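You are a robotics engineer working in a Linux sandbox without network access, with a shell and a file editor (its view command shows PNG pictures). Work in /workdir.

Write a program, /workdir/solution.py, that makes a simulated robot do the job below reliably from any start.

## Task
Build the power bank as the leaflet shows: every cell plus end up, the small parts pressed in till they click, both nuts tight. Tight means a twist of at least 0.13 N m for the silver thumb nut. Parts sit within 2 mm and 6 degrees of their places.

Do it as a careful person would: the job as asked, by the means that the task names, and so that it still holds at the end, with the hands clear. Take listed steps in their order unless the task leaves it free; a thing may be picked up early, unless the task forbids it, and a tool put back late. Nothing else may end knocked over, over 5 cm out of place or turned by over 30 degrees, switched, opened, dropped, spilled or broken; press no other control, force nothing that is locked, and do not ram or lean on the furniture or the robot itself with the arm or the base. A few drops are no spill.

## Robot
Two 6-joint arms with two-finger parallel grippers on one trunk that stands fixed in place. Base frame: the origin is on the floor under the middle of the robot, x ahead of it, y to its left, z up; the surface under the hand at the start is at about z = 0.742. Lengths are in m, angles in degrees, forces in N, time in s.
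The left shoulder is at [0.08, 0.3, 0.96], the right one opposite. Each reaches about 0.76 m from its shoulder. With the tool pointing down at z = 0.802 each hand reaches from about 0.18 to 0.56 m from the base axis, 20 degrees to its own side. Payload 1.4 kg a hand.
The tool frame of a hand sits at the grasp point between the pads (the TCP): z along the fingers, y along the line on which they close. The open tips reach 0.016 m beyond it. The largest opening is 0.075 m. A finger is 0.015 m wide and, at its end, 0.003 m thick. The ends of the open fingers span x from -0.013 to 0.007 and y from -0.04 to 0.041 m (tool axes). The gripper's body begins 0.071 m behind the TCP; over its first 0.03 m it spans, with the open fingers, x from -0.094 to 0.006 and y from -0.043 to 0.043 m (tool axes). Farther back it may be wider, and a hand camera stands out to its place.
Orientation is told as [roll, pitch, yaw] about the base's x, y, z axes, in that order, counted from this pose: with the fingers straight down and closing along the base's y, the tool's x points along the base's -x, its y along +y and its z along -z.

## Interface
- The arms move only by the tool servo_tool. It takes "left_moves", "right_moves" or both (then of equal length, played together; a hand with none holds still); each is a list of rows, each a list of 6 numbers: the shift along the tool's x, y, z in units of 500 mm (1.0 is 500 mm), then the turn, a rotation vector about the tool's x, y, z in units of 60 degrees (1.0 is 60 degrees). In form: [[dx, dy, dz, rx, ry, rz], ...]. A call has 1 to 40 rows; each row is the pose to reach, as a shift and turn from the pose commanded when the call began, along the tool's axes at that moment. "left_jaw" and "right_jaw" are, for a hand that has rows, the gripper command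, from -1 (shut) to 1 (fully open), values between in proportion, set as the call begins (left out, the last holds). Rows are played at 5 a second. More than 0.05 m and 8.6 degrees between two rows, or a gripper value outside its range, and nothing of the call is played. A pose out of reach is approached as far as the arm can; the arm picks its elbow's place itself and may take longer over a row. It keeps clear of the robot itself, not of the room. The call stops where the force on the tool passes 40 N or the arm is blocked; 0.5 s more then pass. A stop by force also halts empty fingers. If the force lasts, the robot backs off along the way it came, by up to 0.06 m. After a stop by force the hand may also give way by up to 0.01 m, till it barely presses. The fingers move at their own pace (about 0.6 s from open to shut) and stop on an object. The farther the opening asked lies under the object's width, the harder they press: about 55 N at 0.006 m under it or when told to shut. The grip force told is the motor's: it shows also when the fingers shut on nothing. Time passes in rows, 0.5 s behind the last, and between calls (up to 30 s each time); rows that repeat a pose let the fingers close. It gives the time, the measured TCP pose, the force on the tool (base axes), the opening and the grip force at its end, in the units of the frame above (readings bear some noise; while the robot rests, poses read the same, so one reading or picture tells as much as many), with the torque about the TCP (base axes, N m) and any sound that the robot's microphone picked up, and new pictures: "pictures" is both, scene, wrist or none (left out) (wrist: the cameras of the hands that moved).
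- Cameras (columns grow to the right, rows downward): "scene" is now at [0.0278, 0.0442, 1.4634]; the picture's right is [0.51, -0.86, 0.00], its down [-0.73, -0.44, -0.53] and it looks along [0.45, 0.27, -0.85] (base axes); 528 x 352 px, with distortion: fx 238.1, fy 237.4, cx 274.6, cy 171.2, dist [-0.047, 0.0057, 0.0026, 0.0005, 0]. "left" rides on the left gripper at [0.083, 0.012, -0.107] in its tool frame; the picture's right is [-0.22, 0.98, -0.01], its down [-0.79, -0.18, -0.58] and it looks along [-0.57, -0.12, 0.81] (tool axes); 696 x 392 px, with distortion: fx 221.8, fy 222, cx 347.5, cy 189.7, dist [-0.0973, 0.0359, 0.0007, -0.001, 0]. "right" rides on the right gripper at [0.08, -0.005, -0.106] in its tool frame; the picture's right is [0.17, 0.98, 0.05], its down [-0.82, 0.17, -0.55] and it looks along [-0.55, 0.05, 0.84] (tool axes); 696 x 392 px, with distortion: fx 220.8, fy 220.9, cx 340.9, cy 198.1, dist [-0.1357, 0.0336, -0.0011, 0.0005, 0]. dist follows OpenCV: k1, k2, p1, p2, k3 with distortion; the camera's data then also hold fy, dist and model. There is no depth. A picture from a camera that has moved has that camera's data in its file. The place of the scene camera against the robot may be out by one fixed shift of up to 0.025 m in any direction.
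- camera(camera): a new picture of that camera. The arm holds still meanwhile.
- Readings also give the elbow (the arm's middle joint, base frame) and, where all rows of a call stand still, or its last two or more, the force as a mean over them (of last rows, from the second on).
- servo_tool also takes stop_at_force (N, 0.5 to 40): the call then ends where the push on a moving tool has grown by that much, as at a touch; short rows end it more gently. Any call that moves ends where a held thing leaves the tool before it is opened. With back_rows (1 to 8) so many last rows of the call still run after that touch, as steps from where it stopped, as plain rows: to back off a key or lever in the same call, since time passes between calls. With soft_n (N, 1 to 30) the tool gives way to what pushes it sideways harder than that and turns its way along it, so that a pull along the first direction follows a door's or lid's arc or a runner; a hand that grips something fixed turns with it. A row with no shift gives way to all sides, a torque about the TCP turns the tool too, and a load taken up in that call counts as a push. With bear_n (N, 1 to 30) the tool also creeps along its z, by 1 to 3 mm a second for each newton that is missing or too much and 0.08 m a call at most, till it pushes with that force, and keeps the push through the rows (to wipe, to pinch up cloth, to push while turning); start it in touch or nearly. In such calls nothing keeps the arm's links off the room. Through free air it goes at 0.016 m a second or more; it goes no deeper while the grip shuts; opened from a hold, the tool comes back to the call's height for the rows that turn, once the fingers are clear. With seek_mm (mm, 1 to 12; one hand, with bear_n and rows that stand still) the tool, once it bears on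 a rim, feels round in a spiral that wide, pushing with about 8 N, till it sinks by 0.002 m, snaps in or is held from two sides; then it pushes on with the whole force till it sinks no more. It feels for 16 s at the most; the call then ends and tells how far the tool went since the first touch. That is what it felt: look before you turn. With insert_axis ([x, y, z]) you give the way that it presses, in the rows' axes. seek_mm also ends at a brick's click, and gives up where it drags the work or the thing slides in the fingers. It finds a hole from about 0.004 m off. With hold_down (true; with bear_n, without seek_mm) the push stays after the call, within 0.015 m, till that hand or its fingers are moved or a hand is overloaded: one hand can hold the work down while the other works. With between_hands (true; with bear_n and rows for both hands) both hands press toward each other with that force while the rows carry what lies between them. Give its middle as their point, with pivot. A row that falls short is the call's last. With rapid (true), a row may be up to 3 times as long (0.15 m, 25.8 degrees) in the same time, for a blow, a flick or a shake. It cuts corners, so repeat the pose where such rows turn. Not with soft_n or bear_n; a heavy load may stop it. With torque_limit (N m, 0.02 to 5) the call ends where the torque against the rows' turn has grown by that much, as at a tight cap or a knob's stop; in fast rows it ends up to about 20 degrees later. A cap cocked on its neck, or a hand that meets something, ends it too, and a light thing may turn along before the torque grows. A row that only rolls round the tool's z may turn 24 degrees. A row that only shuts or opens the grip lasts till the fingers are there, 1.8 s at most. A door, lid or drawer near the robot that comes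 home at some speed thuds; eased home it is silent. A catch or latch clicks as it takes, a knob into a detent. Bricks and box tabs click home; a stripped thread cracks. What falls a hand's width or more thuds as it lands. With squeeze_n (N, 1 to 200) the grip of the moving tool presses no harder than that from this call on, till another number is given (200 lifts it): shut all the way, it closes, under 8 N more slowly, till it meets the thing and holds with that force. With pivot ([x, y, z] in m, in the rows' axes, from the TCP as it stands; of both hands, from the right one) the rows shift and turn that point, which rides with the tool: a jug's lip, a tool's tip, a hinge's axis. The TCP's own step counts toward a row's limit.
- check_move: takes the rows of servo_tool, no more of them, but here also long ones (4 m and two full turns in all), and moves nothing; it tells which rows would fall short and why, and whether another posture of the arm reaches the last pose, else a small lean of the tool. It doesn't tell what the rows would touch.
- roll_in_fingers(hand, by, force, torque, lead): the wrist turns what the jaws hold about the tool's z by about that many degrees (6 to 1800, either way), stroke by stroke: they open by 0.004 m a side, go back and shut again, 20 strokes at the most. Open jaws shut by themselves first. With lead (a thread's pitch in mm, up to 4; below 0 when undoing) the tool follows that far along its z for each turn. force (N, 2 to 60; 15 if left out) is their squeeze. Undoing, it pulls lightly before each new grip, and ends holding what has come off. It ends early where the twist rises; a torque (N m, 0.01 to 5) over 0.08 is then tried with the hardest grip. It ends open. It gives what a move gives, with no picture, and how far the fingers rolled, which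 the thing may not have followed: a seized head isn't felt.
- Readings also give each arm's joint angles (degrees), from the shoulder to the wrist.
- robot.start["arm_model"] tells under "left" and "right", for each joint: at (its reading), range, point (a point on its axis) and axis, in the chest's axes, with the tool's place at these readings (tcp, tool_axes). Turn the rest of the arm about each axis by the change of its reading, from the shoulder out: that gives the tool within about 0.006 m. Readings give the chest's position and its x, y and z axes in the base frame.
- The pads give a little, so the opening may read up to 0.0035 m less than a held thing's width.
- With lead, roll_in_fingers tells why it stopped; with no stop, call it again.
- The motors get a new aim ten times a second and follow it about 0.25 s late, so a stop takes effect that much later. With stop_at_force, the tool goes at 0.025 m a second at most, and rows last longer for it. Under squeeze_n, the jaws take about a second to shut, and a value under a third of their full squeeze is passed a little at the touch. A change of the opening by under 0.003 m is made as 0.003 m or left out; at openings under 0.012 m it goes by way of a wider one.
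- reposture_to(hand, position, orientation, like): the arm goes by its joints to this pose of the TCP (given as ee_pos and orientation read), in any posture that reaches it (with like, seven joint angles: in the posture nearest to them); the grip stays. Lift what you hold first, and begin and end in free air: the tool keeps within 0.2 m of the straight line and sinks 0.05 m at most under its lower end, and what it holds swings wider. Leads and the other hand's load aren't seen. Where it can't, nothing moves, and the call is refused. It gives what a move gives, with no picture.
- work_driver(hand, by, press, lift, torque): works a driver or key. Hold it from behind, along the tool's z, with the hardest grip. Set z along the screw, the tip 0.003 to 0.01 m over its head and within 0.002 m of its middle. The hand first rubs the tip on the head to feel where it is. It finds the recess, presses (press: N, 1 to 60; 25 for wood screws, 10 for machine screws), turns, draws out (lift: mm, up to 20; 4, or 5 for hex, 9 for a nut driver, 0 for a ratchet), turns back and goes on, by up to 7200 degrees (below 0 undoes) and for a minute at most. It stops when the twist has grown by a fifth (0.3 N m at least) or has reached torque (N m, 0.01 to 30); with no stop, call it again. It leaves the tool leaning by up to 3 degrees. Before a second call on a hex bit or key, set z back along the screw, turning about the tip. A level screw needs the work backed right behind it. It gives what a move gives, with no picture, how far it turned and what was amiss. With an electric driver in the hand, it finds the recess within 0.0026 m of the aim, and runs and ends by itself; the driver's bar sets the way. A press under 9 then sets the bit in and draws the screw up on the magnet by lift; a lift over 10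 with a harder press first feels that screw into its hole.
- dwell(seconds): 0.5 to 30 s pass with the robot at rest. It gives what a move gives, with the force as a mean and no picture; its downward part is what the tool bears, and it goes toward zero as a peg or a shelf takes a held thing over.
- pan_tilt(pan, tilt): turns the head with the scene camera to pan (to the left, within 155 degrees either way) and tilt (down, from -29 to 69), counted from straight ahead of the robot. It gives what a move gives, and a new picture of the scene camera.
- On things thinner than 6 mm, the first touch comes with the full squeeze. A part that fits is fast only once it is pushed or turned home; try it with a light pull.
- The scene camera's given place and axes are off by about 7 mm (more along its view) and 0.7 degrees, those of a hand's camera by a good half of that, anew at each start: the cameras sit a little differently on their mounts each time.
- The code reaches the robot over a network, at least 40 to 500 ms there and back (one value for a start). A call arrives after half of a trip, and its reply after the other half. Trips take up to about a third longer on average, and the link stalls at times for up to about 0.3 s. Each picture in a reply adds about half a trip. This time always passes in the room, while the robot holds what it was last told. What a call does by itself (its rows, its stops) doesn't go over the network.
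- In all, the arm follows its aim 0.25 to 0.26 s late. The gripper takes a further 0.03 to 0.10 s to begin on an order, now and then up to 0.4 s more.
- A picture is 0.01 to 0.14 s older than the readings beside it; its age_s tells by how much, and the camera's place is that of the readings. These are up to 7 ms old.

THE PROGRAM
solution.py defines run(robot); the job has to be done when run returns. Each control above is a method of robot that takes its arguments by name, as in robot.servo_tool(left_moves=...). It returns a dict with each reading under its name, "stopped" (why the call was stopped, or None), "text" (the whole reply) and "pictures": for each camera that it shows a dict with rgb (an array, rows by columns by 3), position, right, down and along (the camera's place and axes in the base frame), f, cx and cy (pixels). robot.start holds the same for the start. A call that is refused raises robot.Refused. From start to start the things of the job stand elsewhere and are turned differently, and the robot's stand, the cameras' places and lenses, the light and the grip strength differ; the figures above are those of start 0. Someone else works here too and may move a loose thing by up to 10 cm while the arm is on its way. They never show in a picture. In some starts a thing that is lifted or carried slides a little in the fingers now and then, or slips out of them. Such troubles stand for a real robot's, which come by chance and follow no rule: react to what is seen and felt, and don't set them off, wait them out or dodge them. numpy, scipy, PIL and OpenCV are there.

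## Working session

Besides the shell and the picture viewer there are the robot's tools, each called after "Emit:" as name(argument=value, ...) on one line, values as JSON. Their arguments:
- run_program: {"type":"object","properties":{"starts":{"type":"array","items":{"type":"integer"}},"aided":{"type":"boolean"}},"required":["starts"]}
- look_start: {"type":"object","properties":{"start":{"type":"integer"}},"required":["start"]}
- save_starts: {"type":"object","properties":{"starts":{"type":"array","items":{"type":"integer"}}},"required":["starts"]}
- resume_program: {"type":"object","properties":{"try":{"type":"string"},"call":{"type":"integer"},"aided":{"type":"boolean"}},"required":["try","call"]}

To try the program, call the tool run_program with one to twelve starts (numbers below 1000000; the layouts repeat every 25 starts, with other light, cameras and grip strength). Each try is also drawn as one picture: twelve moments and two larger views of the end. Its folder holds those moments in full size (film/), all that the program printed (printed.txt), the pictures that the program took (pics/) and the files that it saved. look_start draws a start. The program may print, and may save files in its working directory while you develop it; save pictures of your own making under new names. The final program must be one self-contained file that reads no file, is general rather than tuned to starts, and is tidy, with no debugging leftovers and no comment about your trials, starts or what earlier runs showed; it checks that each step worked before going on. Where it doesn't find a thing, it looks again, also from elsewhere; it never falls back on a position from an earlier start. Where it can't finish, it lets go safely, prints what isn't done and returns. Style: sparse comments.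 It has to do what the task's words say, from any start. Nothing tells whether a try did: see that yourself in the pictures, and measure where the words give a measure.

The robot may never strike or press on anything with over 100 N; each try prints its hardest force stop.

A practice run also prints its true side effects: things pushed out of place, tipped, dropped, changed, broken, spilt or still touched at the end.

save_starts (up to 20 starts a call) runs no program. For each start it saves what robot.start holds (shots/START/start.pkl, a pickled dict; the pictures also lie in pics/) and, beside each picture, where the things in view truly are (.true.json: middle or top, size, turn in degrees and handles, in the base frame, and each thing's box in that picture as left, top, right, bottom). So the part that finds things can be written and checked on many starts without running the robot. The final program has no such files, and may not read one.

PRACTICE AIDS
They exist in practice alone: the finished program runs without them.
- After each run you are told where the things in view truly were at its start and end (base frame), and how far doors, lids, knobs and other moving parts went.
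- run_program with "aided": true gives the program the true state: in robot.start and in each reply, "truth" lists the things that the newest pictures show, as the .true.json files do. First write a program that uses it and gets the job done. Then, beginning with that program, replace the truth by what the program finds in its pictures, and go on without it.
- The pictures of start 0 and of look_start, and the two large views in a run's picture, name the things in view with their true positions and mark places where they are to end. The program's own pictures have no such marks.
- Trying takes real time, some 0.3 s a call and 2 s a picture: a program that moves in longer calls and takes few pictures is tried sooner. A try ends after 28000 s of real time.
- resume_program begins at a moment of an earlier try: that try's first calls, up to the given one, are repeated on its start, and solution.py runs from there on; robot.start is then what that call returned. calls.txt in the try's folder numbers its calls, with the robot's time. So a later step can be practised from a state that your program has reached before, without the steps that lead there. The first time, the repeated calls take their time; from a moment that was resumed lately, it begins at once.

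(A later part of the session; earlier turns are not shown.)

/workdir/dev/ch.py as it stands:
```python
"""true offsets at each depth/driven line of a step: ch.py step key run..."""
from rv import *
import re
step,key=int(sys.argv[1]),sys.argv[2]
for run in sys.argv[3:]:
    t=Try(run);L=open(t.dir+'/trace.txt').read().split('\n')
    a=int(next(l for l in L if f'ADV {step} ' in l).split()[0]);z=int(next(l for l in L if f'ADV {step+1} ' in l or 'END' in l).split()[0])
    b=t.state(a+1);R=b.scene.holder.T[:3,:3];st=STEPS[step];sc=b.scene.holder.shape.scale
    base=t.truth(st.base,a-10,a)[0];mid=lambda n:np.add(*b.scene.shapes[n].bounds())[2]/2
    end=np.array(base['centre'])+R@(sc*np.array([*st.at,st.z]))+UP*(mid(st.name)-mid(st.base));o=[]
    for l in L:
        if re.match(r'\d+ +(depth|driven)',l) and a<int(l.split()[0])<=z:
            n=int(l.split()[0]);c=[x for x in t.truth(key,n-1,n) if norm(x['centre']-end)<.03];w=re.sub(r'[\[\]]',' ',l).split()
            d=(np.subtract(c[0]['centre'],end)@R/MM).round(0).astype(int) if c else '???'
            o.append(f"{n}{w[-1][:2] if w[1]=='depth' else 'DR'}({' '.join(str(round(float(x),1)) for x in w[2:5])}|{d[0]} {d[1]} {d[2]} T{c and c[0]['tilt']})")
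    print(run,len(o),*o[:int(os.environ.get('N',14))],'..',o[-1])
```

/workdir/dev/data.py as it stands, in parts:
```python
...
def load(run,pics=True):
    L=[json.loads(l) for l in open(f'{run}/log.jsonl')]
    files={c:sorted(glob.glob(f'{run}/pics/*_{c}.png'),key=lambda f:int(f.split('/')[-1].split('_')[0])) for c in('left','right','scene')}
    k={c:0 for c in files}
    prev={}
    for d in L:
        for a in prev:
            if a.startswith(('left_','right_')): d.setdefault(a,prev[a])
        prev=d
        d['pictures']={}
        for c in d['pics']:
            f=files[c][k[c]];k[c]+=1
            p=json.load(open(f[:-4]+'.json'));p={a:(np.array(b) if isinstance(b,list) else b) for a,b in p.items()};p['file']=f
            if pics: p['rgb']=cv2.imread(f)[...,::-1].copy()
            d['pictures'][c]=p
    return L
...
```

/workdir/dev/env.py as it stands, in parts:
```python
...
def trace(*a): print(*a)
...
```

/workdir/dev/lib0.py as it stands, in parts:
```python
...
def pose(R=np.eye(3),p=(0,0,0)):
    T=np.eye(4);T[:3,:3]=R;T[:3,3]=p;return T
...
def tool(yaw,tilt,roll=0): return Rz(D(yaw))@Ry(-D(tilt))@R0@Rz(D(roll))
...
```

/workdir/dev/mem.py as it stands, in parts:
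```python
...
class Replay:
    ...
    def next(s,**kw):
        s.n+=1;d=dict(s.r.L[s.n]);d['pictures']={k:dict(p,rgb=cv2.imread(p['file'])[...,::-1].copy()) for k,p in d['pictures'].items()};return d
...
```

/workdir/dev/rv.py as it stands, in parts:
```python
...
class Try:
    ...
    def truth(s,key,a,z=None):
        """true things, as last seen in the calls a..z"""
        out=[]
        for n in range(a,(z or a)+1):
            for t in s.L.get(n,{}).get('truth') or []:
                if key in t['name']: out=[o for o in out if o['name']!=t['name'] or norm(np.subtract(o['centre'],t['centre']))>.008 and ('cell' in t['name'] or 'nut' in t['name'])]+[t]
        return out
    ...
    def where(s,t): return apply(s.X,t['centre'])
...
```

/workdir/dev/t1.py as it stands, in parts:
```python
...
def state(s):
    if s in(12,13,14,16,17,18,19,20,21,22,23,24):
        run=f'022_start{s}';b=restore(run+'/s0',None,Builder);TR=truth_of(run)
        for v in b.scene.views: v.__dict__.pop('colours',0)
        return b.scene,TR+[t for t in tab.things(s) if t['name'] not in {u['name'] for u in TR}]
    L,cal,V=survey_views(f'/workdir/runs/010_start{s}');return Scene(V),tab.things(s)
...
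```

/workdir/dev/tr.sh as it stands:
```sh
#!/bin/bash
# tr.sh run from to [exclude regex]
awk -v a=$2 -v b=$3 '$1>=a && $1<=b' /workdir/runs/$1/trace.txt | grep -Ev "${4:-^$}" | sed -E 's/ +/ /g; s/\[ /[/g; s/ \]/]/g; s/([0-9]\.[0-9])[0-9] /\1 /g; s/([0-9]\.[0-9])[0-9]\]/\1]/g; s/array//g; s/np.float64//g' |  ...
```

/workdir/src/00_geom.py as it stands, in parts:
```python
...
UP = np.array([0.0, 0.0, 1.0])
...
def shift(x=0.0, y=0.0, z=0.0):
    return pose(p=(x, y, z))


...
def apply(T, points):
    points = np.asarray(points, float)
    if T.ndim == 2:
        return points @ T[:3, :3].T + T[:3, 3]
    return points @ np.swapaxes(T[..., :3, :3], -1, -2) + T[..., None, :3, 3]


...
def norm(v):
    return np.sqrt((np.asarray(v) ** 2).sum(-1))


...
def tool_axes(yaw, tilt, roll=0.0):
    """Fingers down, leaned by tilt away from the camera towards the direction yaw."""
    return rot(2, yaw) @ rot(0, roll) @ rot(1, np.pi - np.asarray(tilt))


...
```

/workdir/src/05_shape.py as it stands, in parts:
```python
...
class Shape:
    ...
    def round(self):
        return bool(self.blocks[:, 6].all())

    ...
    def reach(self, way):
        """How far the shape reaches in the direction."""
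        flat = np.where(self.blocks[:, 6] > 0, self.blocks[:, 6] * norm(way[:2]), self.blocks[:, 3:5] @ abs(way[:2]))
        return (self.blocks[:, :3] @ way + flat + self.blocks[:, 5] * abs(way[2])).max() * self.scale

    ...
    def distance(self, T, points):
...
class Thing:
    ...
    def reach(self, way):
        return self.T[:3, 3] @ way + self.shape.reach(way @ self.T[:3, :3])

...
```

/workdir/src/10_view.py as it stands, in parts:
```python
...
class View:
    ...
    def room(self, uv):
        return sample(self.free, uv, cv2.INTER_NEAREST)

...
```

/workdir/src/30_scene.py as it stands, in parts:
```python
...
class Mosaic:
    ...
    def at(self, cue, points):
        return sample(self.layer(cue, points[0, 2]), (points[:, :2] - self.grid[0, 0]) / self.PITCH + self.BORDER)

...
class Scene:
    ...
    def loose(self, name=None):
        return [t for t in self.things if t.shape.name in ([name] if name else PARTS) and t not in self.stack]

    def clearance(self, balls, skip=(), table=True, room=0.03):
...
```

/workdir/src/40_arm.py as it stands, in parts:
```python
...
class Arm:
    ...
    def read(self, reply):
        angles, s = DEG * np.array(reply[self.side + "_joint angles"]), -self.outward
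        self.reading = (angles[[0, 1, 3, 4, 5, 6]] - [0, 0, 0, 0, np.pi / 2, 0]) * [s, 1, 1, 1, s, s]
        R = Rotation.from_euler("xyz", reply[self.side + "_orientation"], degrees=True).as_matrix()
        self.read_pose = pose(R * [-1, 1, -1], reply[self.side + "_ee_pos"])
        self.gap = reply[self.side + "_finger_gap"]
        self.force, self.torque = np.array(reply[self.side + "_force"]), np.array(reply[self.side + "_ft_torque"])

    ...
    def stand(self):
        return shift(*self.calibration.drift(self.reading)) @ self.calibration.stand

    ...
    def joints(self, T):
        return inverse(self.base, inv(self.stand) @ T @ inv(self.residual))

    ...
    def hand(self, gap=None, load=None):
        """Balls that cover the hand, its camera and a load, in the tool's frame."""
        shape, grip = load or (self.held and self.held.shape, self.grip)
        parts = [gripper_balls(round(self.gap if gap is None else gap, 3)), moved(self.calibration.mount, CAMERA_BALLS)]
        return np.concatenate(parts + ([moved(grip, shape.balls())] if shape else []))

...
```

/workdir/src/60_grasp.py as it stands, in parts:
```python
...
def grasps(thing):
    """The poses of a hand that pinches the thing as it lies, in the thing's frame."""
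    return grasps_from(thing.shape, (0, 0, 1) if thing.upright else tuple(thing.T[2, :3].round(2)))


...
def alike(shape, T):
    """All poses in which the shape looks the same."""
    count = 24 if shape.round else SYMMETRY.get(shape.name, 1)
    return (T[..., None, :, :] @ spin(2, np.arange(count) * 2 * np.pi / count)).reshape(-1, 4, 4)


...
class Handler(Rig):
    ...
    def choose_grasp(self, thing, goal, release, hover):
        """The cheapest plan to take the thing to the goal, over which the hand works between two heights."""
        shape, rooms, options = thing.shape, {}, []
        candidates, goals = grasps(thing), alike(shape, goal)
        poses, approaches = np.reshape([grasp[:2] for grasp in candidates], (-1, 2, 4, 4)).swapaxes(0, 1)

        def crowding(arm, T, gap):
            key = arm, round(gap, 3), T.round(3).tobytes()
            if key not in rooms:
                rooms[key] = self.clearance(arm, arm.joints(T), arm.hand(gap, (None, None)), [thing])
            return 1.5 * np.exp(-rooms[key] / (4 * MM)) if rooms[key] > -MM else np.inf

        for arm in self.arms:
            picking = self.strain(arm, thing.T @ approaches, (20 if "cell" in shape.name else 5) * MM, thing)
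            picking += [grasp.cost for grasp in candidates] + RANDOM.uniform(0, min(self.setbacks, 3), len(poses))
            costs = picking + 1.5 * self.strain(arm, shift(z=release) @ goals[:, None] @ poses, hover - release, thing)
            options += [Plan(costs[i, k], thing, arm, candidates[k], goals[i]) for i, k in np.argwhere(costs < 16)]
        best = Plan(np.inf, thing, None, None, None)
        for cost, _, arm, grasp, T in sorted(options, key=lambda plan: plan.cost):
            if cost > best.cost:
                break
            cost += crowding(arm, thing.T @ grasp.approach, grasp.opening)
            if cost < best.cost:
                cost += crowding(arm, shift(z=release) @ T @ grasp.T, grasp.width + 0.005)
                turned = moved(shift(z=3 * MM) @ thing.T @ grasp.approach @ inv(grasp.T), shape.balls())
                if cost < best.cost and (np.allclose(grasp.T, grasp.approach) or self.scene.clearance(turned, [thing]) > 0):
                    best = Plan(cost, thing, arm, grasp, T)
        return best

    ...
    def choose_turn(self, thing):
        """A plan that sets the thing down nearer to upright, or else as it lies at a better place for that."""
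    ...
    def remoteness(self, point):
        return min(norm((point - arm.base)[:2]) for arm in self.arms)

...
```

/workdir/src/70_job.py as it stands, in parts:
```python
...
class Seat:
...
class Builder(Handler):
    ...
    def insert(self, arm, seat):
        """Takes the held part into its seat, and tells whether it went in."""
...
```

```bash
cd /workdir && sed -i "s/        for c in d\['pics'\]:/        for c in d['pics'] if files['left'] else []:/" dev/data.py && dev/r <<'E'
t=Try('049.205');L=open(t.dir+'/trace.txt').read().split('\n');n=[int(l.split()[0]) for l in L if 'ADV 9 ' in l][0]
b=t.state(n);s=b.scene;x=s.loose('charge board')[0];seat=Seat(STEPS[9],s);task=(seat.at(),seat.release,seat.hover)
print(x.middle,s.level,x.shape.scale,[ (y,round((-y.reach(-UP)-s.level)/MM,1)) for y in s.loose()])
for dz in (2,1,0,-0.5,-1,-2):
    x.T=pose(rot(2,175*DEG),(.346,.04,s.level+dz*MM));p=b.choose_grasp(x,*task);print(dz,round(p.cost,1),p.arm and p.arm.side,round(b.choose_grasp(x,x.T,MM,MM).cost,1))
x.T=pose(rot(2,175*DEG)@rot(0,np.pi),(.346,.04,s.level+5.7*MM));import time;t0=time.time();p=b.choose_turn(x);print('flipped',p.cost,p.arm,time.time()-t0)
E
grep -h "shunt charge" runs/0[45]*/trace.txt | cut -c1-120; grep -n "level" src/30_scene.py | sed -n 1,40p | grep "self.level =" 
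```

```text
[0.33 0.05 0.73] 0.7281635968211025 0.0009364092346105257 [(sleeve, np.float64(-1.0)), (dome, np.float64(-0.0)), (port block, np.float64(-0.4)), (nut, np.float64(3.3)), (nut, np.float64(-0.2)), (charge board, np.float64(0.0)), (button, np.float64(-1.5)), (lamp chip, np.float64(9.9)), (top plate, np.float64(9.9))]
2 5.5 left 2.1
1 5.9 left 2.7
0 6.8 left 3.5
-0.5 7.1 left 4.3
-1 inf None inf
-2 inf None inf
flipped 6.804446625133229 <env.Arm object at 0x7f38bd98bd90> 6.236140251159668
521 shunt charge board right 5.8 [420.   -60.   741.36] 1.0
517 shunt charge board right 7.5 [320.   120.   747.26] 1.0
531 shunt charge board right 7.9 [320.   100.   747.26] 1.0
568 shunt charge board right 7.8 [320.    40.   747.26] 1.0
597 shunt charge board right 6.2 [400.    20.   740.35] 1.0
566 shunt charge board left 10.1 [360.   -20.   727.54] 1.0
737 shunt charge board right 6.5 [360.     0.   727.54] 1.0
748 shunt charge board left 6.8 [360.   -20.   727.54] 1.0
519 shunt charge board right 8.2 [ 360.   -100.    750.36] 1.0
795 shunt charge board right 5.4 [360.   100.   736.78] 1.0
665 shunt charge board left 8.2 [380.    20.   733.53] 1.0
676 shunt charge board left 8.0 [380.   140.   733.53] 1.0
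477 shunt charge board left 10.5 [340.    60.   728.16] 1.0
576 shunt charge board right 7.5 [320.   -40.   747.67] 1.0
599 shunt charge board right 8.3 [460.   -80.   747.67] 1.0
511 shunt charge board left 11.2 [546.75  74.92 743.76] 1.0
537 shunt charge board left 11.6 [400.   240.   733.02] 1.0
754 shunt charge board left 7.6 [320.    80.   732.34] 1.0
786 shunt charge board right 7.2 [420.    20.   741.56] 1.0
563 shunt charge board right 8.9 [340.   -60.   747.47] 1.0
872 shunt charge board right 7.7 [400.     0.   737.43] 1.0
572 shunt charge board left 10.0 [380.   180.   733.39] 1.0
336:        self.level = both.T[2, 3] - 7.5 * shape.scale
```

```bash
cd /workdir && python - <<'E'
import sys
sys.path.insert(0,'dev'); from ed import *
sub('''        candidates, goals = grasps(thing), alike(shape, goal)
''','''        candidates, goals, sunk = grasps(thing), alike(shape, goal), max(self.scene.level + thing.reach(-UP), 0)
''')
sub("self.clearance(arm, arm.joints(T), arm.hand(gap, (None, None)), [thing])","self.clearance(arm, arm.joints(shift(z=sunk) @ T), arm.hand(gap, (None, None)), [thing])")
E
grep -n "^FINGER\|^PALM" -A2 src/05_shape.py | cut -c1-200; grep -n "def joint_room" -B3 -A8 src/00_geom.py; grep -n "def tool_axes" -A4 src/00_geom.py;  grep -n "def chain" -B6 -A42 src/00_geom.py | cut -c1-170
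```

```text
257:FINGER = MM * np.array([[14.2, -6.5, 6.5, 3], [0, -20, 6.5, 5], [-16, -35, 6.5, 8], [-31, -50, 6.5, 14],
258-                        [-44, -70, 6.5, 19.5], [-52, -92, 6.5, 22], [-72, -92, 6.5, 22]])
259:PALM = MM * np.array([[[-96, -45, -105], [8, 45, -70]], [[-75, -45, -72], [-10, 45, -60]],
260-                      [[-80, -36, -200], [-8, 36, -105]]])
261-
158-    return np.stack([q1, q2, bend + CRANK, slope - q2 - bend - CRANK, q5, q6], -1)
159-
160-
161:def joint_room(q):
162-    low, high = DEG * np.array([[-100, -60, 22, -88, -88, -118], [100, 118, 154, 88, 88, 118]])
163-    return (np.minimum(q - low, high - q) * [1, 1, 0.5, 1, 1, 1]).min(-1)
164-
165-
166-def gravity_torque(base, q):
167-    T, P, axes = chain(base, q)
168-    centres = np.array([(P[1] + P[2]) / 2, (P[2] + P[3]) / 2, P[4], P[4] + 0.03 * axes[5],
169-                        apply(T, [-0.035, 0, -0.09])])
110:def tool_axes(yaw, tilt, roll=0.0):
111-    """Fingers down, leaned by tilt away from the camera towards the direction yaw."""
112-    return rot(2, yaw) @ rot(0, roll) @ rot(1, np.pi - np.asarray(tilt))
113-
114-
116-
117-UPPER, FORE, CRANK = 0.264, np.hypot(0.245, 0.06), np.arctan2(0.06, 0.245)
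118-SHOULDER, WRIST = 0.02, 0.074
119-HAND = np.array([0.044, 0.0, 0.1663])
120-
121-
122:def chain(base, q):
123-    """Tool pose, and a point and the axis of every joint."""
124-    Z = rot(2, q[0])
125-    slopes = q[1], q[1] + q[2] - CRANK, q[1] + q[2] + q[3]
126-    points = [base, base + SHOULDER * Z[:, 0]]
127-    for length, slope in zip((UPPER, FORE, WRIST), slopes):
128-        points.append(points[-1] + length * (np.sin(slope) * Z[:, 0] + np.cos(slope) * UP))
129-    W = Z @ rot(1, slopes[2]) @ rot(0, q[4])
130-    R = W @ rot(2, q[5])
131-    axes = [UP, Z[:, 1], Z[:, 1], Z[:, 1], W[:, 0], W[:, 2]]
132-    return pose(R, points[-1] + R @ HAND), np.array(points + points[-1:]), np.array(axes)
133-
134-
135-def forward(base, q):
136-    return chain(base, q)[0]
137-
138-
139-def jacobian(base, q, point=None):
140-    T, points, axes = chain(base, q)
141-    return np.c_[np.cross(axes, (T[:3, 3] if point is None else point) - points), axes].T
142-
143-
144-def inverse(base, T):
145-    """Joint angles for tool poses; out of reach, the elbow is straight."""
146-    R = T[..., :3, :3]
147-    W = T[..., :3, 3] - R @ HAND - base
148-    q1 = np.arctan2(W[..., 1], W[..., 0])
149-    M = rot(2, -q1) @ R
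150-    q5 = -np.arcsin(np.clip(M[..., 1, 2], -1, 1))
151-    q6 = np.arctan2(M[..., 1, 0], M[..., 1, 1])
152-    slope = np.arctan2(M[..., 0, 2], M[..., 2, 2]) % (2 * np.pi)
153-    r = np.hypot(W[..., 0], W[..., 1]) - SHOULDER - WRIST * np.sin(slope)
154-    z = W[..., 2] - WRIST * np.cos(slope)
155-    c = (r * r + z * z - UPPER ** 2 - FORE ** 2) / (2 * UPPER * FORE)
156-    bend = np.arccos(np.clip(c, -1, 1))
157-    q2 = np.arctan2(r, z) - np.arctan2(FORE * np.sin(bend), UPPER + FORE * np.cos(bend))
158-    return np.stack([q1, q2, bend + CRANK, slope - q2 - bend - CRANK, q5, q6], -1)
159-
160-
161-def joint_room(q):
162-    low, high = DEG * np.array([[-100, -60, 22, -88, -88, -118], [100, 118, 154, 88, 88, 118]])
163-    return (np.minimum(q - low, high - q) * [1, 1, 0.5, 1, 1, 1]).min(-1)
164-
```

```bash
cd /workdir && grep -n "ADV 15" runs/053_start306/trace.txt | head -3; grep -h "plan nut" runs/053_start306/trace.txt runs/048_start206/trace.txt runs/04*_start106/trace.txt | head -12 | cut -c1-100; dev/r <<'E'
t=Try('053.306');b=t.state(1005);s=b.scene;x=max(s.loose('nut'),key=lambda x:b.remoteness(x.middle));a=b.arms[1]
print(x.middle,round(b.remoteness(x.middle),4),s.level,(x.T[2,3]-s.level)/MM,a.stand[:3,3],a.calibration.values[:6]/DEG,[round(float(k.shape.distance(k.T,x.middle))/MM) for k in s.boards])
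G=np.array(list(itertools.product(range(-40,41,5),range(30,86,3),range(-120,121,4))))*DEG
R=tool_axes(G[:,0],G[:,1])@rot(2,G[:,2]);hand=a.hand(.03);sl=np.arcsin(abs(R[:,2,1]))/DEG
low=(R[:,2]@hand[:,:3].T-hand[:,3]).min(1)
for tip in (8,12):
    c=R[:,:,2]*tip*MM;h=c[:,2]-low   # height of the pinch centre when the hand just clears the table
    best=np.zeros(len(G))
    for r in np.arange(.62,.78,.003):
        T=pose(R,np.c_[np.tile(a.base[:2]+[r,0],(len(G),1)),s.level+h]-c);best[a.room(a.joints(T))>0]=r
    for hm in (8,10,12,14):
        o=[]
        for S in (3,10,15,20,25,30,35,40,50):
            k=(sl<S)&(h<hm*MM);j=np.argmax(best*k);o.append(f'{S}:{best[j]:.3f}(l{G[j,1]/DEG:.0f})')
        print(tip,hm,*o)
E
```

```text
520:1005 ADV 15 nut t 2755 cpu 170
526:1017 ADV 15 nut t 2793 cpu 176
530:1024 ADV 15 nut t 2817 cpu 178
890 plan nut [430.41  87.79 752.68] left 1.7 20
1005 plan nut [750.68 -56.56 753.81] None inf None
1114 plan nut [732.66 103.01 841.33] None inf None
1129 plan nut [731.53 103.43 841.82] None inf None
1152 plan nut [695.78 206.64 838.05] None inf None
1224 plan nut [669.47 155.99 859.61] left 3.5 60
1295 plan nut [ 617.46 -258.62  759.77] None inf None
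[ 0.75 -0.06  0.75] 0.7323 0.7474718632849573 0.5107626442671931 [ 0.02 -0.   -0.01] [-0.56 -0.56  0.78  0.27 -1.58 -1.43] [62, 723]
8 8 3:0.000(l30) 10:0.000(l30) 15:0.000(l30) 20:0.000(l30) 25:0.000(l30) 30:0.000(l30) 35:0.000(l30) 40:0.000(l30) 50:0.000(l30)
8 10 3:0.671(l45) 10:0.671(l45) 15:0.671(l45) 20:0.671(l45) 25:0.671(l45) 30:0.671(l45) 35:0.671(l45) 40:0.671(l45) 50:0.671(l45)
8 12 3:0.683(l48) 10:0.683(l48) 15:0.683(l48) 20:0.683(l48) 25:0.683(l48) 30:0.683(l48) 35:0.683(l48) 40:0.683(l48) 50:0.683(l48)
8 14 3:0.683(l48) 10:0.683(l48) 15:0.683(l48) 20:0.683(l48) 25:0.683(l48) 30:0.683(l48) 35:0.683(l48) 40:0.683(l48) 50:0.683(l48)
12 8 3:0.674(l45) 10:0.674(l45) 15:0.674(l45) 20:0.674(l45) 25:0.674(l45) 30:0.674(l45) 35:0.674(l45) 40:0.674(l45) 50:0.674(l45)
12 10 3:0.686(l48) 10:0.686(l48) 15:0.686(l48) 20:0.686(l48) 25:0.686(l48) 30:0.686(l48) 35:0.686(l48) 40:0.686(l48) 50:0.686(l48)
12 12 3:0.686(l48) 10:0.686(l48) 15:0.686(l48) 20:0.689(l48) 25:0.689(l48) 30:0.689(l48) 35:0.689(l48) 40:0.689(l48) 50:0.689(l48)
12 14 3:0.686(l48) 10:0.686(l48) 15:0.686(l48) 20:0.689(l48) 25:0.701(l51) 30:0.704(l51) 35:0.704(l51) 40:0.704(l51) 50:0.704(l42)
```

```bash
cd /workdir && W=135 dev/tr.sh 053_start307 60 225 "trim|miss|lies" | head -50; N=60 python dev/ch.py 0 pink 053.307 2>&1 | cut -c1-1500
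```

```text
62 review nut [333.7 -197.9 733.6] 1 0.46
62 ADV 0 pink cell t 176 cpu 66
62 plan pink cell [409.1 149.1 763.6] left 0.9 25
66 seen [-0.0 -0.7 0.4] 0.7 0.9 262
68 seen [-0.6 -1.3 1.0] 0.5 0.9 191
70 gap 16.099999999999998 17.3
71 gauge [0.4 -0.3 0.1 0.0 -0.3 0.3] [45] 0.7 None
71 ADV 0 pink cell t 202 cpu 69
77 gauge [0.8 1.2 1.1 0.2 -0.0 -0.5] [64] 0.8 (([0.13, 0.28, 0.0]), 0.91, [59, 48], (0.18))
81 depth [0.9 -4.0 -6.2 -1. -0.2 0.0] [-4.7 2.5 -1.] stir
84 depth [1.7 -3.4 -8.1 -0.8 -0.2 0.] [-0.8 0.4 -1.] stir
87 gauge [-0.3 0.1 -0.4 0.4 -0.1 -0.4] [65] 0.7 (([-0. , 0.01, -0.0]), 0.89, [61, 48], (0.18))
91 depth [-0.0 -3.2 -6.4 -0.7 -0.0 0.0] [0.4 -0.2 -0.5] stir
94 gauge [-0.1 -0.1 0.0 0.0 0.4 -0.1] [66] 0.8 (([0. , 0. , -0.0]), 0.9, [54, 47], (0.21))
100 depth [0.1 -1.1 -4.2 -0.4 0.2 -0.0] [-3.4 1.2 -0.5] stir
106 gauge [-2.1 -2.9 -2.3 -3.2 2.2 -0.1] [47, 39] 0.7 (([0.13, -0.34, 0.0]), 0.86, [35, 61], (0.34))
106 driven 4.3 7.1 4.4
109 gauge [1.0 1.8 0.8 1.2 -0.6 0.1] [48, 40] 0.6 (([-0.19, -0.19, -0.0]), 0.87, [55, 87], (0.34))
123 depth [-0.2 1.0 -1.0 0.1 -0.0 -0.0] [-3.8 1. 1.7] stir
127 depth [-0.1 -0.7 -6.1 -0.3 -0.2 0.0] [-3.4 1.2 -0.1] stir
130 gauge [-1.9 -1.9 -0.6 -1.3 1.3 0.3] [44, 37] 0.7 (([0.47, 0.52, 0.1]), 0.87, [36, 63], (0.34))
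130 driven 4.4 9.0 2.1
137 gauge [2.3 3.2 2.6 3.6 -2.4 0.6] [61] 0.8 (([-0.52, -0.24, -0.2]), 0.9, [54, 49], (0.23))
141 depth [-0.0 -0.9 -4.5 -0.3 0.0 0.0] [-3.1 1.8 0.] stir
147 gauge [-2.2 -2.7 -1.9 -2.6 2.1 0.1] [45, 37] 0.8 (([0.22, -0.12, 0.3]), 0.87, [39, 59], (0.32))
147 driven 4.2 7.3 3.6
150 gauge [2.3 2.8 1.7 2.3 -1.7 0.1] [50, 42] 0.8 (([-0.32, -0.11, -0.2]), 0.86, [59, 82], (0.31))
154 depth [0.2 -0.1 -2.5 -0.2 0.0 -0.0] [-0.7 0.7 0.2] stir
157 gauge [-2.3 -3.0 -1.5 -2.4 1.7 0.3] [49, 41] 0.8 (([0.24, 0.17, 0.1]), 0.86, [41, 61], (0.32))
157 driven 3.6 7.9 3.1
164 gauge [2.7 3.4 1.8 3.5 -2.8 0.9] [59, 51] 0.8 (([-0.16, -0.02, -0.1]), 0.91, [58, 48], (0.22))
176 depth [-0.1 -0.6 0.5 0.0 -0.2 -0.] [-1.7 0.8 1.4] stir
180 depth [-0.0 0.1 -1.1 -0.2 -0.5 -0.1] [-1.6 0.9 0.3] stir
186 gauge [-0.0 -0.1 0.6 0.3 -0.7 -0.1] [57, 48] 0.8 (([-0.14, -0.13, 0.2]), 0.86, [61, 69], (0.27))
196 depth [0.8 -1.1 -0.6 -0.1 -0.3 0.0] [-0.5 0.7 1.] stir
200 depth [2.6 2.0 -0.9 0.1 -0.3 -0.2] [-3.9 1.8 0.2] stir
207 gauge [0.9 0.8 1.7 0.3 -0.1 -0.2] [59, 49] 0.8 (([0.04, 0.04, -0.2]), 0.89, [55, 48], (0.25))
215 depth [-0.1 -0.5 -4.9 -0.3 -0.2 0.0] [-8.6 4. -0.1] stir
221 gauge [-0.5 -0.5 -1.4 -0.1 0.6 -0.0] [52, 43] 0.8 (([0.03, -0.19, 0.1]), 0.85, [40, 49], (0.29))
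221 driven 1.1 10.1 0.6
225 inspect pink cell [-0.8 -0.4 -0.2 0.1 0.6 0.0] [61, 27, 35] 0.6 0
225 ADV 0 pink cell t 586 cpu 84
225 ADV 1 pink cell t 586 cpu 84
225 plan pink cell [597.1 284.7 760.5] left 0.9 35
Traceback (most recent call last):
  File "/workdir/dev/ch.py", line 9, in <module>
    base=t.truth(st.base,a-10,a)[0];mid=lambda n:np.add(*b.scene.shapes[n].bounds())[2]/2
         ~~~~~~~~~~~~~~~~~~~~~~~^^^
IndexError: list index out of range
```

```bash
cd /workdir && W=135 dev/tr.sh 053_start310 286 545 "trim|miss|lies" | head -70; N=70 python dev/ch.py 4 green 053.310 2>&1 | cut -c1-1800
```

```text
286 inspect pink cell [-0.3 0.5 -0.2 0.5 0.3 0.0] [66, 34, 44] 0.6 0
286 ADV 3 pink cell t 668 cpu 87
286 ADV 4 green cell t 668 cpu 87
286 plan green cell [492.4 352.0 771.9] left 1.1 20
289 seen [-2.7 1.5 -0.2] 0.3 0.4 85
291 seen [0.0 -0.0 -0.4] 0.3 0.9 49
293 gap 15.8 17.0
294 gauge [0.4 0.7 -0.0 0.7 -0.3 -0.1] [47] 1.0 None
294 ADV 4 green cell t 689 cpu 89
301 gauge [-1.9 -0.6 1.4 -0.9 1.6 0.1] [45, 41] 0.8 (([-0.03, -0.33, 0.1]), 0.67, [37, 94], (0.36))
307 depth [-0.4 -1.1 -1.4 -0.0 0.1 -0.0] [-2.3 1.3 0.5] stir
310 depth [-0.9 -1. -0.0 -0.1 0.0 0.1] [-0.9 1. -0.9] stir
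313 gauge [-0.1 4.6 -0.3 4.4 0.1 0.] [48, 43] 0.8 (([-0.18, 0.1 , -0.1]), 0.68, [45, 94], (0.36))
319 depth [-1.5 -0.5 -5.0 -0.0 0.6 -0.0] [0.5 -0.5 0.] stir
322 gauge [0.5 0.8 -1.5 1.3 -0.4 0.3] [55, 46] 0.7 (([0.04, 0.08, -0.3]), 0.69, [42, 70], (0.38))
334 depth [-0.1 -0.5 -1.9 0.0 0.1 -0.0] [-6.3 2.8 0.] stir
337 depth [-1.4 -0.8 -1.2 -0.1 0.3 -0.0] [-2.5 0.9 -0.4] stir
340 gauge [0.6 -2.2 0.6 -2.6 -0.6 -0.0] [47, 39] 0.7 (([-0.03, -0.18, 0.3]), 0.7, [37, 92], (0.38))
346 depth [0.2 0.7 -1.3 0.5 0.2 -0.1] [-4.9 3.2 2.1] stir
350 depth [0.0 0.6 -1.5 0.5 0.4 -0.0] [0.6 -0.9 0.] stir
356 gauge [-2.9 -2.8 0.0 -2.9 2.7 -0.4] [42, 34] 0.8 (([-0.16, 0.02, -0.1]), 0.67, [39, 47], (0.37))
360 depth [-0.8 -0.2 -1.9 -0.1 0.2 0.0] [-0.9 0. 1.5] stir
364 depth [-0.2 0.3 -2.2 -0.1 0.3 -0.0] [-2.3 1.4 0.3] stir
367 press 5 [-1.2 0.8 4.] 
368 press 10 [-0.5 0.1 10.3] 
373 gauge [2.6 -0.9 1.6 -1.3 -2.4 -0.3] [46, 38] 0.8 (([0.22, -0.25, 0.2]), 0.68, [32, 88], (0.39))
373 driven 6.2 17.4 3.0
378 gauge [0.5 0.8 -0.4 0.8 -0.5 -0.1] [48, 40] 0.7 (([0.02, 0.14, -0.3]), 0.74, [35, 94], (0.35))
388 depth [0.4 0.4 -0.9 -0.0 0.0 0.1] [-1.4 0.9 0.1] stir
392 depth [1.0 3.6 -1.1 0.7 0.1 0.0] [-0.9 1.3 0.5] stir
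398 gauge [-2.5 -2.6 -0.9 -2.1 2.1 -0.0] [47, 36] 0.8 (([0.02, -0. , 0.2]), 0.74, [36, 46], (0.29))
410 depth [-0.0 0.1 -2.0 0.3 0.2 -0.1] [-1. 0.8 0.6] stir
413 press 5 [0.6 0.3 5.1] 
414 press 10 [-1. -0.4 9.6] 
420 gauge [1.1 0.7 1.9 0.3 -0.9 0.1] [49, 41] 0.7 (([-0.24, -0.05, 0.2]), 0.73, [31, 69], (0.38))
420 driven 3.9 16.7 1.5
425 gauge [1.1 0.9 -0.9 1.0 -1.0 0.4] [52, 43] 0.8 (([0.28, 0.07, -0.2]), 0.72, [38, 94], (0.35))
439 depth [-0.3 0.3 -1.1 0.1 0.2 0.0] [-3.6 2.4 1.2] stir
443 depth [-0.9 1.8 -1.4 0.7 0.5 -0.0] [-1. 0.8 0.2] stir
449 gauge [-0.5 -2.2 0.4 -2.3 0.5 0.0] [36, 31] 0.6 (([-0.07, -0.07, -0.0]), 0.69, [37, 45], (0.41))
455 depth [-0.4 0.2 -1.0 -0.1 0.1 -0.0] [-4.3 3.8 0.3] stir
459 depth [-0.1 2.2 -1.1 0.2 0.1 0.2] [-1.5 0.9 1.] stir
462 gauge [-1.5 -5.6 0.4 -5.5 1.4 -0.2] [36, 30] 0.8 (([0.1 , 0.16, -0.2]), 0.7, [34, 45], (0.41))
468 depth [-0.8 0.3 -1.3 0.4 0.3 -0.1] [0.3 -1.1 1.2] stir
472 depth [-1.1 1.7 -1.7 0.6 0.6 -0.2] [1.9 -2.1 0.8] stir
479 gauge [-0.3 -4.0 0.4 -4.0 0.3 -0.1] [29, 24] 1.0 None
481 gauge [-0.1 -4.0 -0.2 -4.0 0.1 0.] [29, 24] 1.0 None
483 ADV 4 green cell t 1159 cpu 100
489 review green cell [441.4 129.5 767.1] 1 0.62
489 polarity 4.24
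489 ADV 4 green cell t 1175 cpu 101
489 plan green cell [441.4 129.5 767.1] left 1.2 15
493 seen [-0.0 -0.3 -0.4] 0.5 0.9 70
497 seen [-0.1 -0.1 -0.5] 0.5 0.9 63
499 gap 15.8 17.0
500 gauge [-0.6 0.8 -0.1 0.7 0.2 0.1] [38] 0.8 None
500 ADV 4 green cell t 1212 cpu 103
505 gauge [-0.1 1.1 1.6 0.4 0.1 0.0] [47, 38] 0.7 (([-0.17, 0.39, 0.4]), 0.74, [47, 91], (0.3))
513 depth [-1.4 0.6 -4.4 0.1 0.5 0.0] [-1.8 2.3 -0.4] stir
518 gauge [1.1 1.2 -0.3 1.3 -0.8 0.2] [50, 41] 0.7 (([0.04, -0. , -0.1]), 0.69, [37, 93], (0.36))
532 depth [2.1 -1.0 -0.0 0.0 -0.4 -0.0] [-6.4 3.7 1.4] stir
535 depth [-0.7 0.8 -2.9 0.6 0.2 -0.2] [-0.5 1. -0.4] stir
538 gauge [1.0 1.2 -0.4 1.1 -1.1 0.0] [51, 42] 0.8 (([-0.08, 0.03, 0.0]), 0.67, [23, 68], (0.37))
538 driven 2.6 8.2 2.0
542 inspect green cell [-0.3 0.6 0.2 0.6 0.2 -0.3] [44, 32, 28] 0.4 0
542 ADV 4 green cell t 1292 cpu 105
542 ADV 5 green cell t 1292 cpu 105
542 plan green cell [568.0 221.5 772.0] left 1.1 25
Traceback (most recent call last):
  File "/workdir/dev/ch.py", line 9, in <module>
    base=t.truth(st.base,a-10,a)[0];mid=lambda n:np.add(*b.scene.shapes[n].bounds())[2]/2
         ~~~~~~~~~~~~~~~~~~~~~~~^^^
IndexError: list index out of range
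```

```bash
cd /workdir && cat > /tmp/cell.py <<'E'
for arg in sys.argv[1:]:
    run,st,a,z=arg.split(':');st,a,z=int(st),int(a),int(z);t=Try(run);b=t.state(a);seat=Seat(STEPS[st],b.scene);key=STEPS[st].name[:4]
    fin=min(t.truth(key,z-3,z+30),key=lambda x:norm(t.where(x)-apply(seat.at(),[0,0,.03])));c=np.array(fin['centre']);print(arg,'scale',seat.base.shape.scale*1000,'final',{k:fin[k] for k in fin if k in('centre','tilt','size','foot_top_z')},(apply(inv(seat.at()),t.where(fin))/MM).round(1))
    o=[];last=None
    for n in range(a,z+1):
        for x in t.truth(key,n):
            p=(np.array(x['centre'])-c)@(t.X[:3,:3].T@seat.at()[:3,:3])/MM
            if norm(p[:2])<13 and (last is None or norm(p-last)>1.5): o.append(f"{n}[{p[0]:.0f} {p[1]:.0f} {p[2]:.0f} T{x['tilt']}]");last=p
    print(*o)
print([k for k in fin])
E
dev/r 053.307:0:72:225 053.310:4:295:542 < /tmp/cell.py; grep -n "^POCKETS" src/*.py
```

```text
053.307:0:72:225 scale 0.9607216037109577 final {'centre': [0.518, 0.066, 0.777], 'size': [0.017, 0.017, 0.062], 'tilt': 0, 'foot_top_z': [0.746, 0.808]} [-0.6 -0.  31.2]
73[3 -3 67 T1] 78[1 1 67 T1] 80[-1 -3 56 T1] 82[-4 -11 44 T3] 83[0 -3 54 T1] 85[-1 -4 65 T1] 88[0 -0 64 T0] 90[-1 -2 56 T1] 92[-2 -4 18 T1] 95[1 0 18 T0] 99[0 -0 12 T1] 101[0 -0 8 T0] 107[-1 -4 18 T1] 110[-0 1 22 T3] 112[1 0 20 T4] 116[2 2 21 T4] 118[1 0 21 T4] 120[2 2 22 T4] 122[1 1 17 T3] 124[1 -2 17 T2] 125[-1 -1 11 T2] 126[0 -0 12 T2] 128[-1 -0 10 T2] 131[-2 -4 19 T2] 138[1 1 20 T0] 140[0 -1 12 T0] 142[0 -0 8 T0] 148[-1 -2 20 T1] 151[1 1 20 T1] 153[0 -0 14 T1] 155[0 -0 9 T1] 158[-1 -3 21 T1] 165[2 -3 18 T0] 167[-0 1 17 T0] 171[-0 2 19 T0] 173[0 -0 18 T1] 177[-1 4 20 T1] 178[1 4 19 T1] 179[-0 1 16 T1] 181[-0 1 24 T1] 187[1 3 22 T1] 189[0 -1 18 T1] 191[2 2 19 T0] 193[1 0 20 T0] 195[1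 -1 16 T1] 197[4 0 20 T2] 198[4 -8 17 T1] 199[4 0 17 T1] 201[3 -4 19 T1] 208[1 1 17 T0] 210[-1 -0 21 T0] 212[1 2 22 T1] 214[0 -0 12 T1] 216[0 -0 10 T1] 222[0 0 0 T0]
053.310:4:295:542 scale 0.9443857313968662 final {'centre': [0.501, 0.135, 0.787], 'size': [0.017, 0.017, 0.062], 'tilt': 0, 'foot_top_z': [0.756, 0.818]} [-0.9  0.3 30.1]
297[1 -0 71 T2] 302[3 -1 64 T1] 304[2 -2 63 T1] 306[1 -1 60 T1] 308[-1 -2 59 T0] 309[1 -1 61 T1] 311[0 -4 65 T1] 314[4 -1 66 T5] 318[1 -4 57 T5] 320[1 -4 20 T5] 323[4 -2 21 T6] 327[4 0 23 T6] 329[2 -1 23 T6] 331[4 -1 22 T6] 333[3 -3 17 T6] 335[0 -5 18 T7] 336[2 -4 17 T7] 338[1 -5 22 T8] 341[5 -1 23 T5] 343[3 0 24 T4] 345[2 -1 17 T4] 347[3 0 21 T6] 348[5 4 21 T7] 349[3 -3 17 T7] 351[2 -4 21 T7] 357[4 0 23 T6] 359[2 -1 16 T6] 361[-3 -4 23 T6] 362[2 -1 17 T7] 365[4 2 17 T8] 374[4 -2 20 T8] 381[3 -3 21 T6] 387[3 -3 17 T6] 390[1 1 17 T6] 393[-0 -1 20 T6] 399[5 -1 23 T5] 401[4 1 24 T5] 403[3 -2 24 T5] 405[5 1 24 T5] 409[3 -2 17 T5] 411[4 1 17 T5] 421[1 -3 19 T5] 426[5 -2 21 T6] 428[4 -1 22 T6] 430[3 -3 22 T6] 432[4 -1 22 T6] 434[3 -3 22 T6] 436[4 -1 22 T6] 438[2 -2 17 T6] 440[8 -2 26 T8] 441[-1 -5 19 T8] 442[2 -2 17 T8] 444[3 -3 23 T8] 450[4 -1 21 T7] 454[3 -3 17 T7] 456[-4 -4 22 T6] 457[3 -2 17 T7] 460[1 -1 22 T7] 463[4 -1 21 T5] 465[3 0 22 T4] 467[2 -1 17 T4] 469[-2 -2 17 T3] 470[-0 -2 22 T6] 471[2 -1 17 T6] 473[1 -3 21 T7] 501[2 -1 73 T0] 506[-0 -1 64 T1] 508[2 2 65 T1] 510[1 1 64 T1] 512[-0 -1 57 T1] 514[-0 -1 19 T0] 519[4 0 20 T2] 521[1 1 22 T2] 523[3 1 21 T2] 525[1 -0 21 T2] 529[3 2 21 T2] 531[3 0 17 T2] 533[1 -1 14 T1] 536[-0 -1 8 T1] 539[0 0 0 T0]
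['name', 'centre', 'size', 'yaw', 'tilt', 'foot_top_z']
src/05_shape.py:140:POCKETS = [(x, y) for y in (10.5, -10.5) for x in (-31.5, -10.5, 10.5, 31.5)]
```

```bash
cd /workdir && cat > /tmp/ct.py <<'E'
import re
rows=[]
for d in sorted(glob.glob('/workdir/runs/053_*')+glob.glob('/workdir/runs/049_*')):
    try: t=Try(os.path.basename(d));t.X
    except Exception as e: continue
    L=open(t.dir+'/trace.txt').read().split('\n');A=[(int(l.split()[0]),int(l.split()[2])) for l in L if ' ADV ' in l]
    for (n,st),(z,_) in zip(A,A[1:]):
        if st>7 or z==n or n not in t.marks: continue
        b=t.state(n);a=next((a for a in b.arms if a.held),None)
        if not a: continue
        o=[]
        for l in L:
            if ' depth ' in l and n<int(l.split()[0])<z:
                k=int(l.split()[0]);a.read(t.L[k]);T=a.tool@a.grip;c=apply(T,[0,0,.031]);x=min(t.truth('cell',k),key=lambda x:norm(t.where(x)-c),default=None)
                if x and norm(t.where(x)-c)<.012: o.append((x['tilt'],round(np.arccos(T[2,2])/DEG)))
        rows.append((t.run[-3:],st,z-n,o))
print(len(rows),np.percentile([r[2] for r in rows],[10,50,75,90,97]))
for r in rows:
    if r[2]>62 or any(max(x)>3 for x in r[3]): print(*r[:3],' '.join(f'{a}/{b}' for a,b in r[3]))
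E
dev/r < /tmp/ct.py
```

```text
207 [26. 38. 51. 65. 92.]
200 7 51 2/6 1/6 1/6 1/7
204 0 33 1/6 1/4 0/5
204 6 66 1/1 1/1 1/0 1/0 1/1 1/1 1/1 1/1
206 0 67 1/1 1/1 2/2 2/2 1/2 0/2
206 6 66 1/1 1/2 0/1 1/2 0/1 1/1 1/2
209 0 36 4/1 1/4
209 4 64 1/2 1/2 0/1 2/1 5/1 1/4 1/3
209 5 90 0/1 0/1 1/1 1/0 1/0 1/1 1/1 1/3 1/4
209 7 40 1/4 1/4 1/4 1/3 2/4
212 4 92 0/0 1/0 1/1 0/0 2/3 2/3 1/1 1/1
212 7 84 0/1 0/2 0/1 1/2 0/3 4/3 1/7 1/6
218 0 78 1/1 1/1 1/1 0/1 3/3 3/2 0/3
218 3 52 2/1 3/2 5/3 1/2
221 5 173 7/5 7/5 6/4 5/2 6/3 6/3 7/2 5/2 6/3 5/4 4/6 8/2 11/2 3/10 3/10 2/11
221 5 89 1/1 0/2 0/2 1/1 0/1 1/2
223 0 65 0/1 0/1 0/1 0/0 0/1 0/1 0/1 2/1
223 2 67 0/1 0/1 1/0 2/1 0/0 1/1 0/1
223 5 85 5/3 5/4 1/2 1/1 1/1 1/1 0/2 1/2
224 0 30 1/4 1/4
300 0 34 1/3 0/4
303 0 64 1/0 1/1 1/1 1/1 1/2 1/2 1/2
303 2 66 1/1 1/1 1/1 2/1 1/2 1/1
303 5 71 2/1 1/1 1/1 1/2 1/1 1/2 2/2
303 6 107 1/1 1/1 1/1 3/3 2/3 1/1 2/1 1/2 1/2
303 7 65 5/1 2/3 1/2 1/2 2/2
304 0 142 1/1 1/1 0/2 1/4 2/2 2/2 1/1 1/1 1/1 0/1 1/1
304 1 156 1/1 2/2 4/3 2/3 1/2 1/2 3/4 1/1 1/1 1/1 1/1 0/2
307 0 154 1/1 1/1 1/1 1/1 3/2 2/2 0/1 1/1 1/2 1/2 1/2 1/2 1/3
307 1 53 1/2 1/1 2/2 2/4 2/4
307 3 31 1/4 0/3
309 4 63 1/1 1/1 1/1 0/2 0/2 0/2 1/2
309 5 65 1/2 1/2 1/3 2/2 1/2 1/2 1/1 2/0
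309 7 49 0/2 1/3 1/3 1/4 1/4
310 0 51 0/1 2/1 0/4 0/3 1/4 1/4
310 3 71 3/3 4/4 4/4 4/3 1/1
310 4 189 1/2 1/2 5/4 6/5 7/5 4/1 7/1 6/3 7/3 6/2 6/2 5/5 6/3 8/3 7/5 7/5 4/9 6/9
310 5 28 1/4 1/4
320 2 92 1/1 1/1 1/1 0/1 1/1 0/2 0/1 1/0 1/1
323 4 55 1/1 1/0 1/1 4/4 5/3 4/2 3/1
323 5 63 1/0 1/1 2/1 1/0 0/1 1/1
```

```bash
cd /workdir && W=120 dev/tr.sh 053_start304 70 392 "trim|miss|lies|seen|gap|plan" | grep -v gauge | head -50;  dev/r 053.304:0:75:213 053.304:1:236:389 < /tmp/cell.py | cut -c1-1300
```

```text
71 ADV 0 pink cell t 190 cpu 65
84 depth [-0.9 0.6 -6.1 0.7 0.0 -0.1] [-7.2 -2.1 -2.5] stir
93 depth [0.6 0.5 -4.5 0.1 0.0 0.2] [-1.3 -0.4 1.1] stir
96 driven 4.1 9.7 2.8
111 depth [-0.2 0.2 -4.1 0.2 0.2 0.0] [-5.7 -1. -1.5] stir
114 driven 3.9 5.7 1.9
127 depth [0.0 0.3 -4.9 0.3 0.1 0.0] [-6. -1.8 -1.] stir
133 driven 5.4 9.0 3.7
142 depth [0.3 -0.9 -1.4 -0.1 -0.0 0.1] [-5.1 -0.9 0.8] stir
146 depth [-1. -0.1 -6.4 0.3 0.3 -0.0] [5.9 1.1 -0.5] stir
149 driven 4.6 12.4 4.0
162 depth [0.2 0.3 -3.9 0.3 -0.2 0.0] [1.1 -0.1 -0.5] stir
168 driven 3.8 11.0 1.2
175 depth [-0.0 1.7 -0.8 0.2 0.0 -0.0] [-4.1 -1.6 0.6] stir
179 depth [-1.6 -0.0 -4.2 0.0 0.2 0.0] [5.4 1.3 -0.8] stir
182 driven 4.6 9.1 1.8
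204 depth [0.1 0.0 -1.8 0.2 -0.2 0.0] [-3.7 -0.3 -0.1] stir
208 depth [0.2 0.2 -6.9 0.4 -0.0 0.1] [5. 1.7 0.7] stir
209 driven 1.3 11.2 1.3
213 inspect pink cell [-1.1 -0.2 -0.1 -0.3 0.8 -0.0] [67, 30, 28] 0.6 0
213 ADV 0 pink cell t 517 cpu 80
213 ADV 1 pink cell t 517 cpu 80
229 sunk [-2.3 0.4 -2.2]
233 ADV 1 pink cell t 562 cpu 82
245 depth [-0.8 0.9 -3.2 -0.1 0.4 0.3] [-2.3 -0.4 0.4] stir
258 depth [-1.3 -0.0 -3.2 -0.2 0.3 0.1] [-3.9 -1.2 -0.4] stir
261 driven 6.3 9.5 4.2
274 depth [-0.7 0.1 -0.6 -0.0 0.1 0.0] [-2.7 -0.6 0.2] stir
278 depth [-0.3 0.3 -1.7 -0.0 0.1 0.2] [-0.6 0.5 -1.] stir
294 depth [-0.1 0.3 -1.7 0.2 -0.1 0.1] [-4. -2.2 -1.2] stir
298 depth [-0.3 -0.3 -5.1 0.1 0.2 0.1] [3.6 1.9 0.2] stir
305 driven 4.8 9.5 3.4
318 depth [-0.2 -0.1 -3.2 0.0 0.0 0.0] [-4.4 -1.4 0.5] stir
321 driven 5.6 8.7 3.9
340 depth [-0.3 -0.0 -1.6 -0.1 0.1 0.2] [-0.7 0.1 -0.4] stir
344 depth [0.0 0.2 -5.9 -0.1 0.3 0.2] [2.8 1.9 -0.1] stir
351 driven 9.9 9.1 7.7
358 depth [-0.3 -0.0 -1.7 0.0 0.1 0.0] [-3.5 -0.3 0.6] stir
362 depth [0.1 0.3 -4.8 0.1 0.2 0.2] [-3.4 0.2 -1.] stir
365 driven 6.4 10.0 4.7
382 depth [-0.6 0.3 -4.0 -0.2 0.1 0.4] [-1.2 -1.1 1.2] stir
385 driven 0.2 8.8 0.4
389 inspect pink cell [0.3 0.9 -0.0 0.5 -0.1 0.0] [69, 44, 37] 0.6 0
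389 ADV 1 pink cell t 930 cpu 93
389 ADV 2 pink cell t 930 cpu 93
053.304:0:75:213 scale 1.0069318071550317 final {'centre': [0.523, -0.071, 0.794], 'size': [0.018, 0.018, 0.066], 'tilt': 0, 'foot_top_z': [0.761, 0.827]} [-0.  -0.4 32.7]
75[-3 -3 71 T1] 79[2 1 68 T1] 81[-0 2 71 T0] 83[1 0 60 T1] 85[2 0 18 T2] 88[1 0 20 T1] 90[-1 2 22 T0] 92[0 -0 14 T1] 94[-0 1 11 T1] 97[-0 1 22 T0] 100[3 1 19 T1] 102[-1 -1 20 T0] 104[-3 3 22 T1] 106[-1 2 22 T1] 110[0 -1 14 T0] 112[0 -1 7 T0] 115[3 -1 20 T0] 122[0 -0 20 T1] 124[-0 1 24 T1] 126[0 -1 13 T1] 128[0 -0 10 T1] 134[0 -0 23 T1] 137[-2 -2 21 T1] 139[-3 0 24 T2] 141[-3 0 18 T2] 143[-7 1 19 T2] 144[0 -0 14 T1] 150[2 -2 20 T2] 157[1 2 22 T0] 159[-0 2 24 T1] 161[0 -0 14 T1] 163[-0 1 12 T1] 169[2 -1 20 T1] 172[-3 -1 20 T1] 174[-1 -3 18 T1] 178[0 -0 15 T1] 180[-1 1 12 T1] 183[0 -1 24 T1] 189[1 -1 19 T0] 191[-1 2 23 T1] 193[0 -1 22 T0] 195[-3 2 24 T1] 199[0 -0 24 T0] 201[-1 2 24 T1] 203[0 -0 16 T0] 205[0 -0 9 T1] 206[0 -0 11 T1] 210[0 0 0 T0]
053.304:1:236:389 scale 1.0069318071550317 final {'centre': [0.518, -0.091, 0.794], 'size': [0.018, 0.018, 0.066], 'tilt': 0, 'foot_top_z': [0.761, 0.827]} [-0.7 -0.  32.3]
236[3 -2 69 T1] 240[0 -1 71 T1] 242[-0 1 71 T1] 244[0 -1 63 T1] 246[1 -1 23 T0] 249[1 0 21 T3] 253[0 2 21 T3] 255[2 1 20 T3] 257[2 -1 14 T2] 259[2 0 10 T2] 262[4 -2 19 T2] 265[2 1 22 T4] 269[0 3 22 T4] 271[1 0 20 T4] 273[2 -1 16 T4] 275[1 4 19 T3] 276[2 -1 14 T2] 279[3 -2 18 T2] 287[1 1 21 T1] 291[-0 2 22 T1] 293[1 0 16 T1] 296[1 0 13 T1] 299[1 0 10 T1] 306[2 -2 20 T2] 308[1 -1 22 T2] 313[-1 3 23 T3] 315[-0 1 22 T3] 317[1 -1 14 T3] 319[2 0 9 T2] 322[2 -1 19 T3] 329[0 -0 20 T1] 331[-0 2 22 T0] 333[0 -0 21 T0] 339[1 0 16 T1] 341[1 2 17 T1] 342[3 -2 19 T1] 343[1 0 12 T1] 345[0 -0 10 T1] 352[1 -2 21 T1] 355[0 2 23 T0] 357[1 0 16 T1]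 359[3 5 18 T1] 360[0 -0 16 T1] 361[1 0 13 T1] 363[1 0 11 T1] 366[3 -2 22 T2] 373[-1 1 24 T1] 375[-0 2 23 T1] 381[1 -1 14 T0] 383[1 0 8 T0] 386[1 0 -0 T0]
['name', 'centre', 'size', 'yaw', 'tilt', 'foot_top_z']
```

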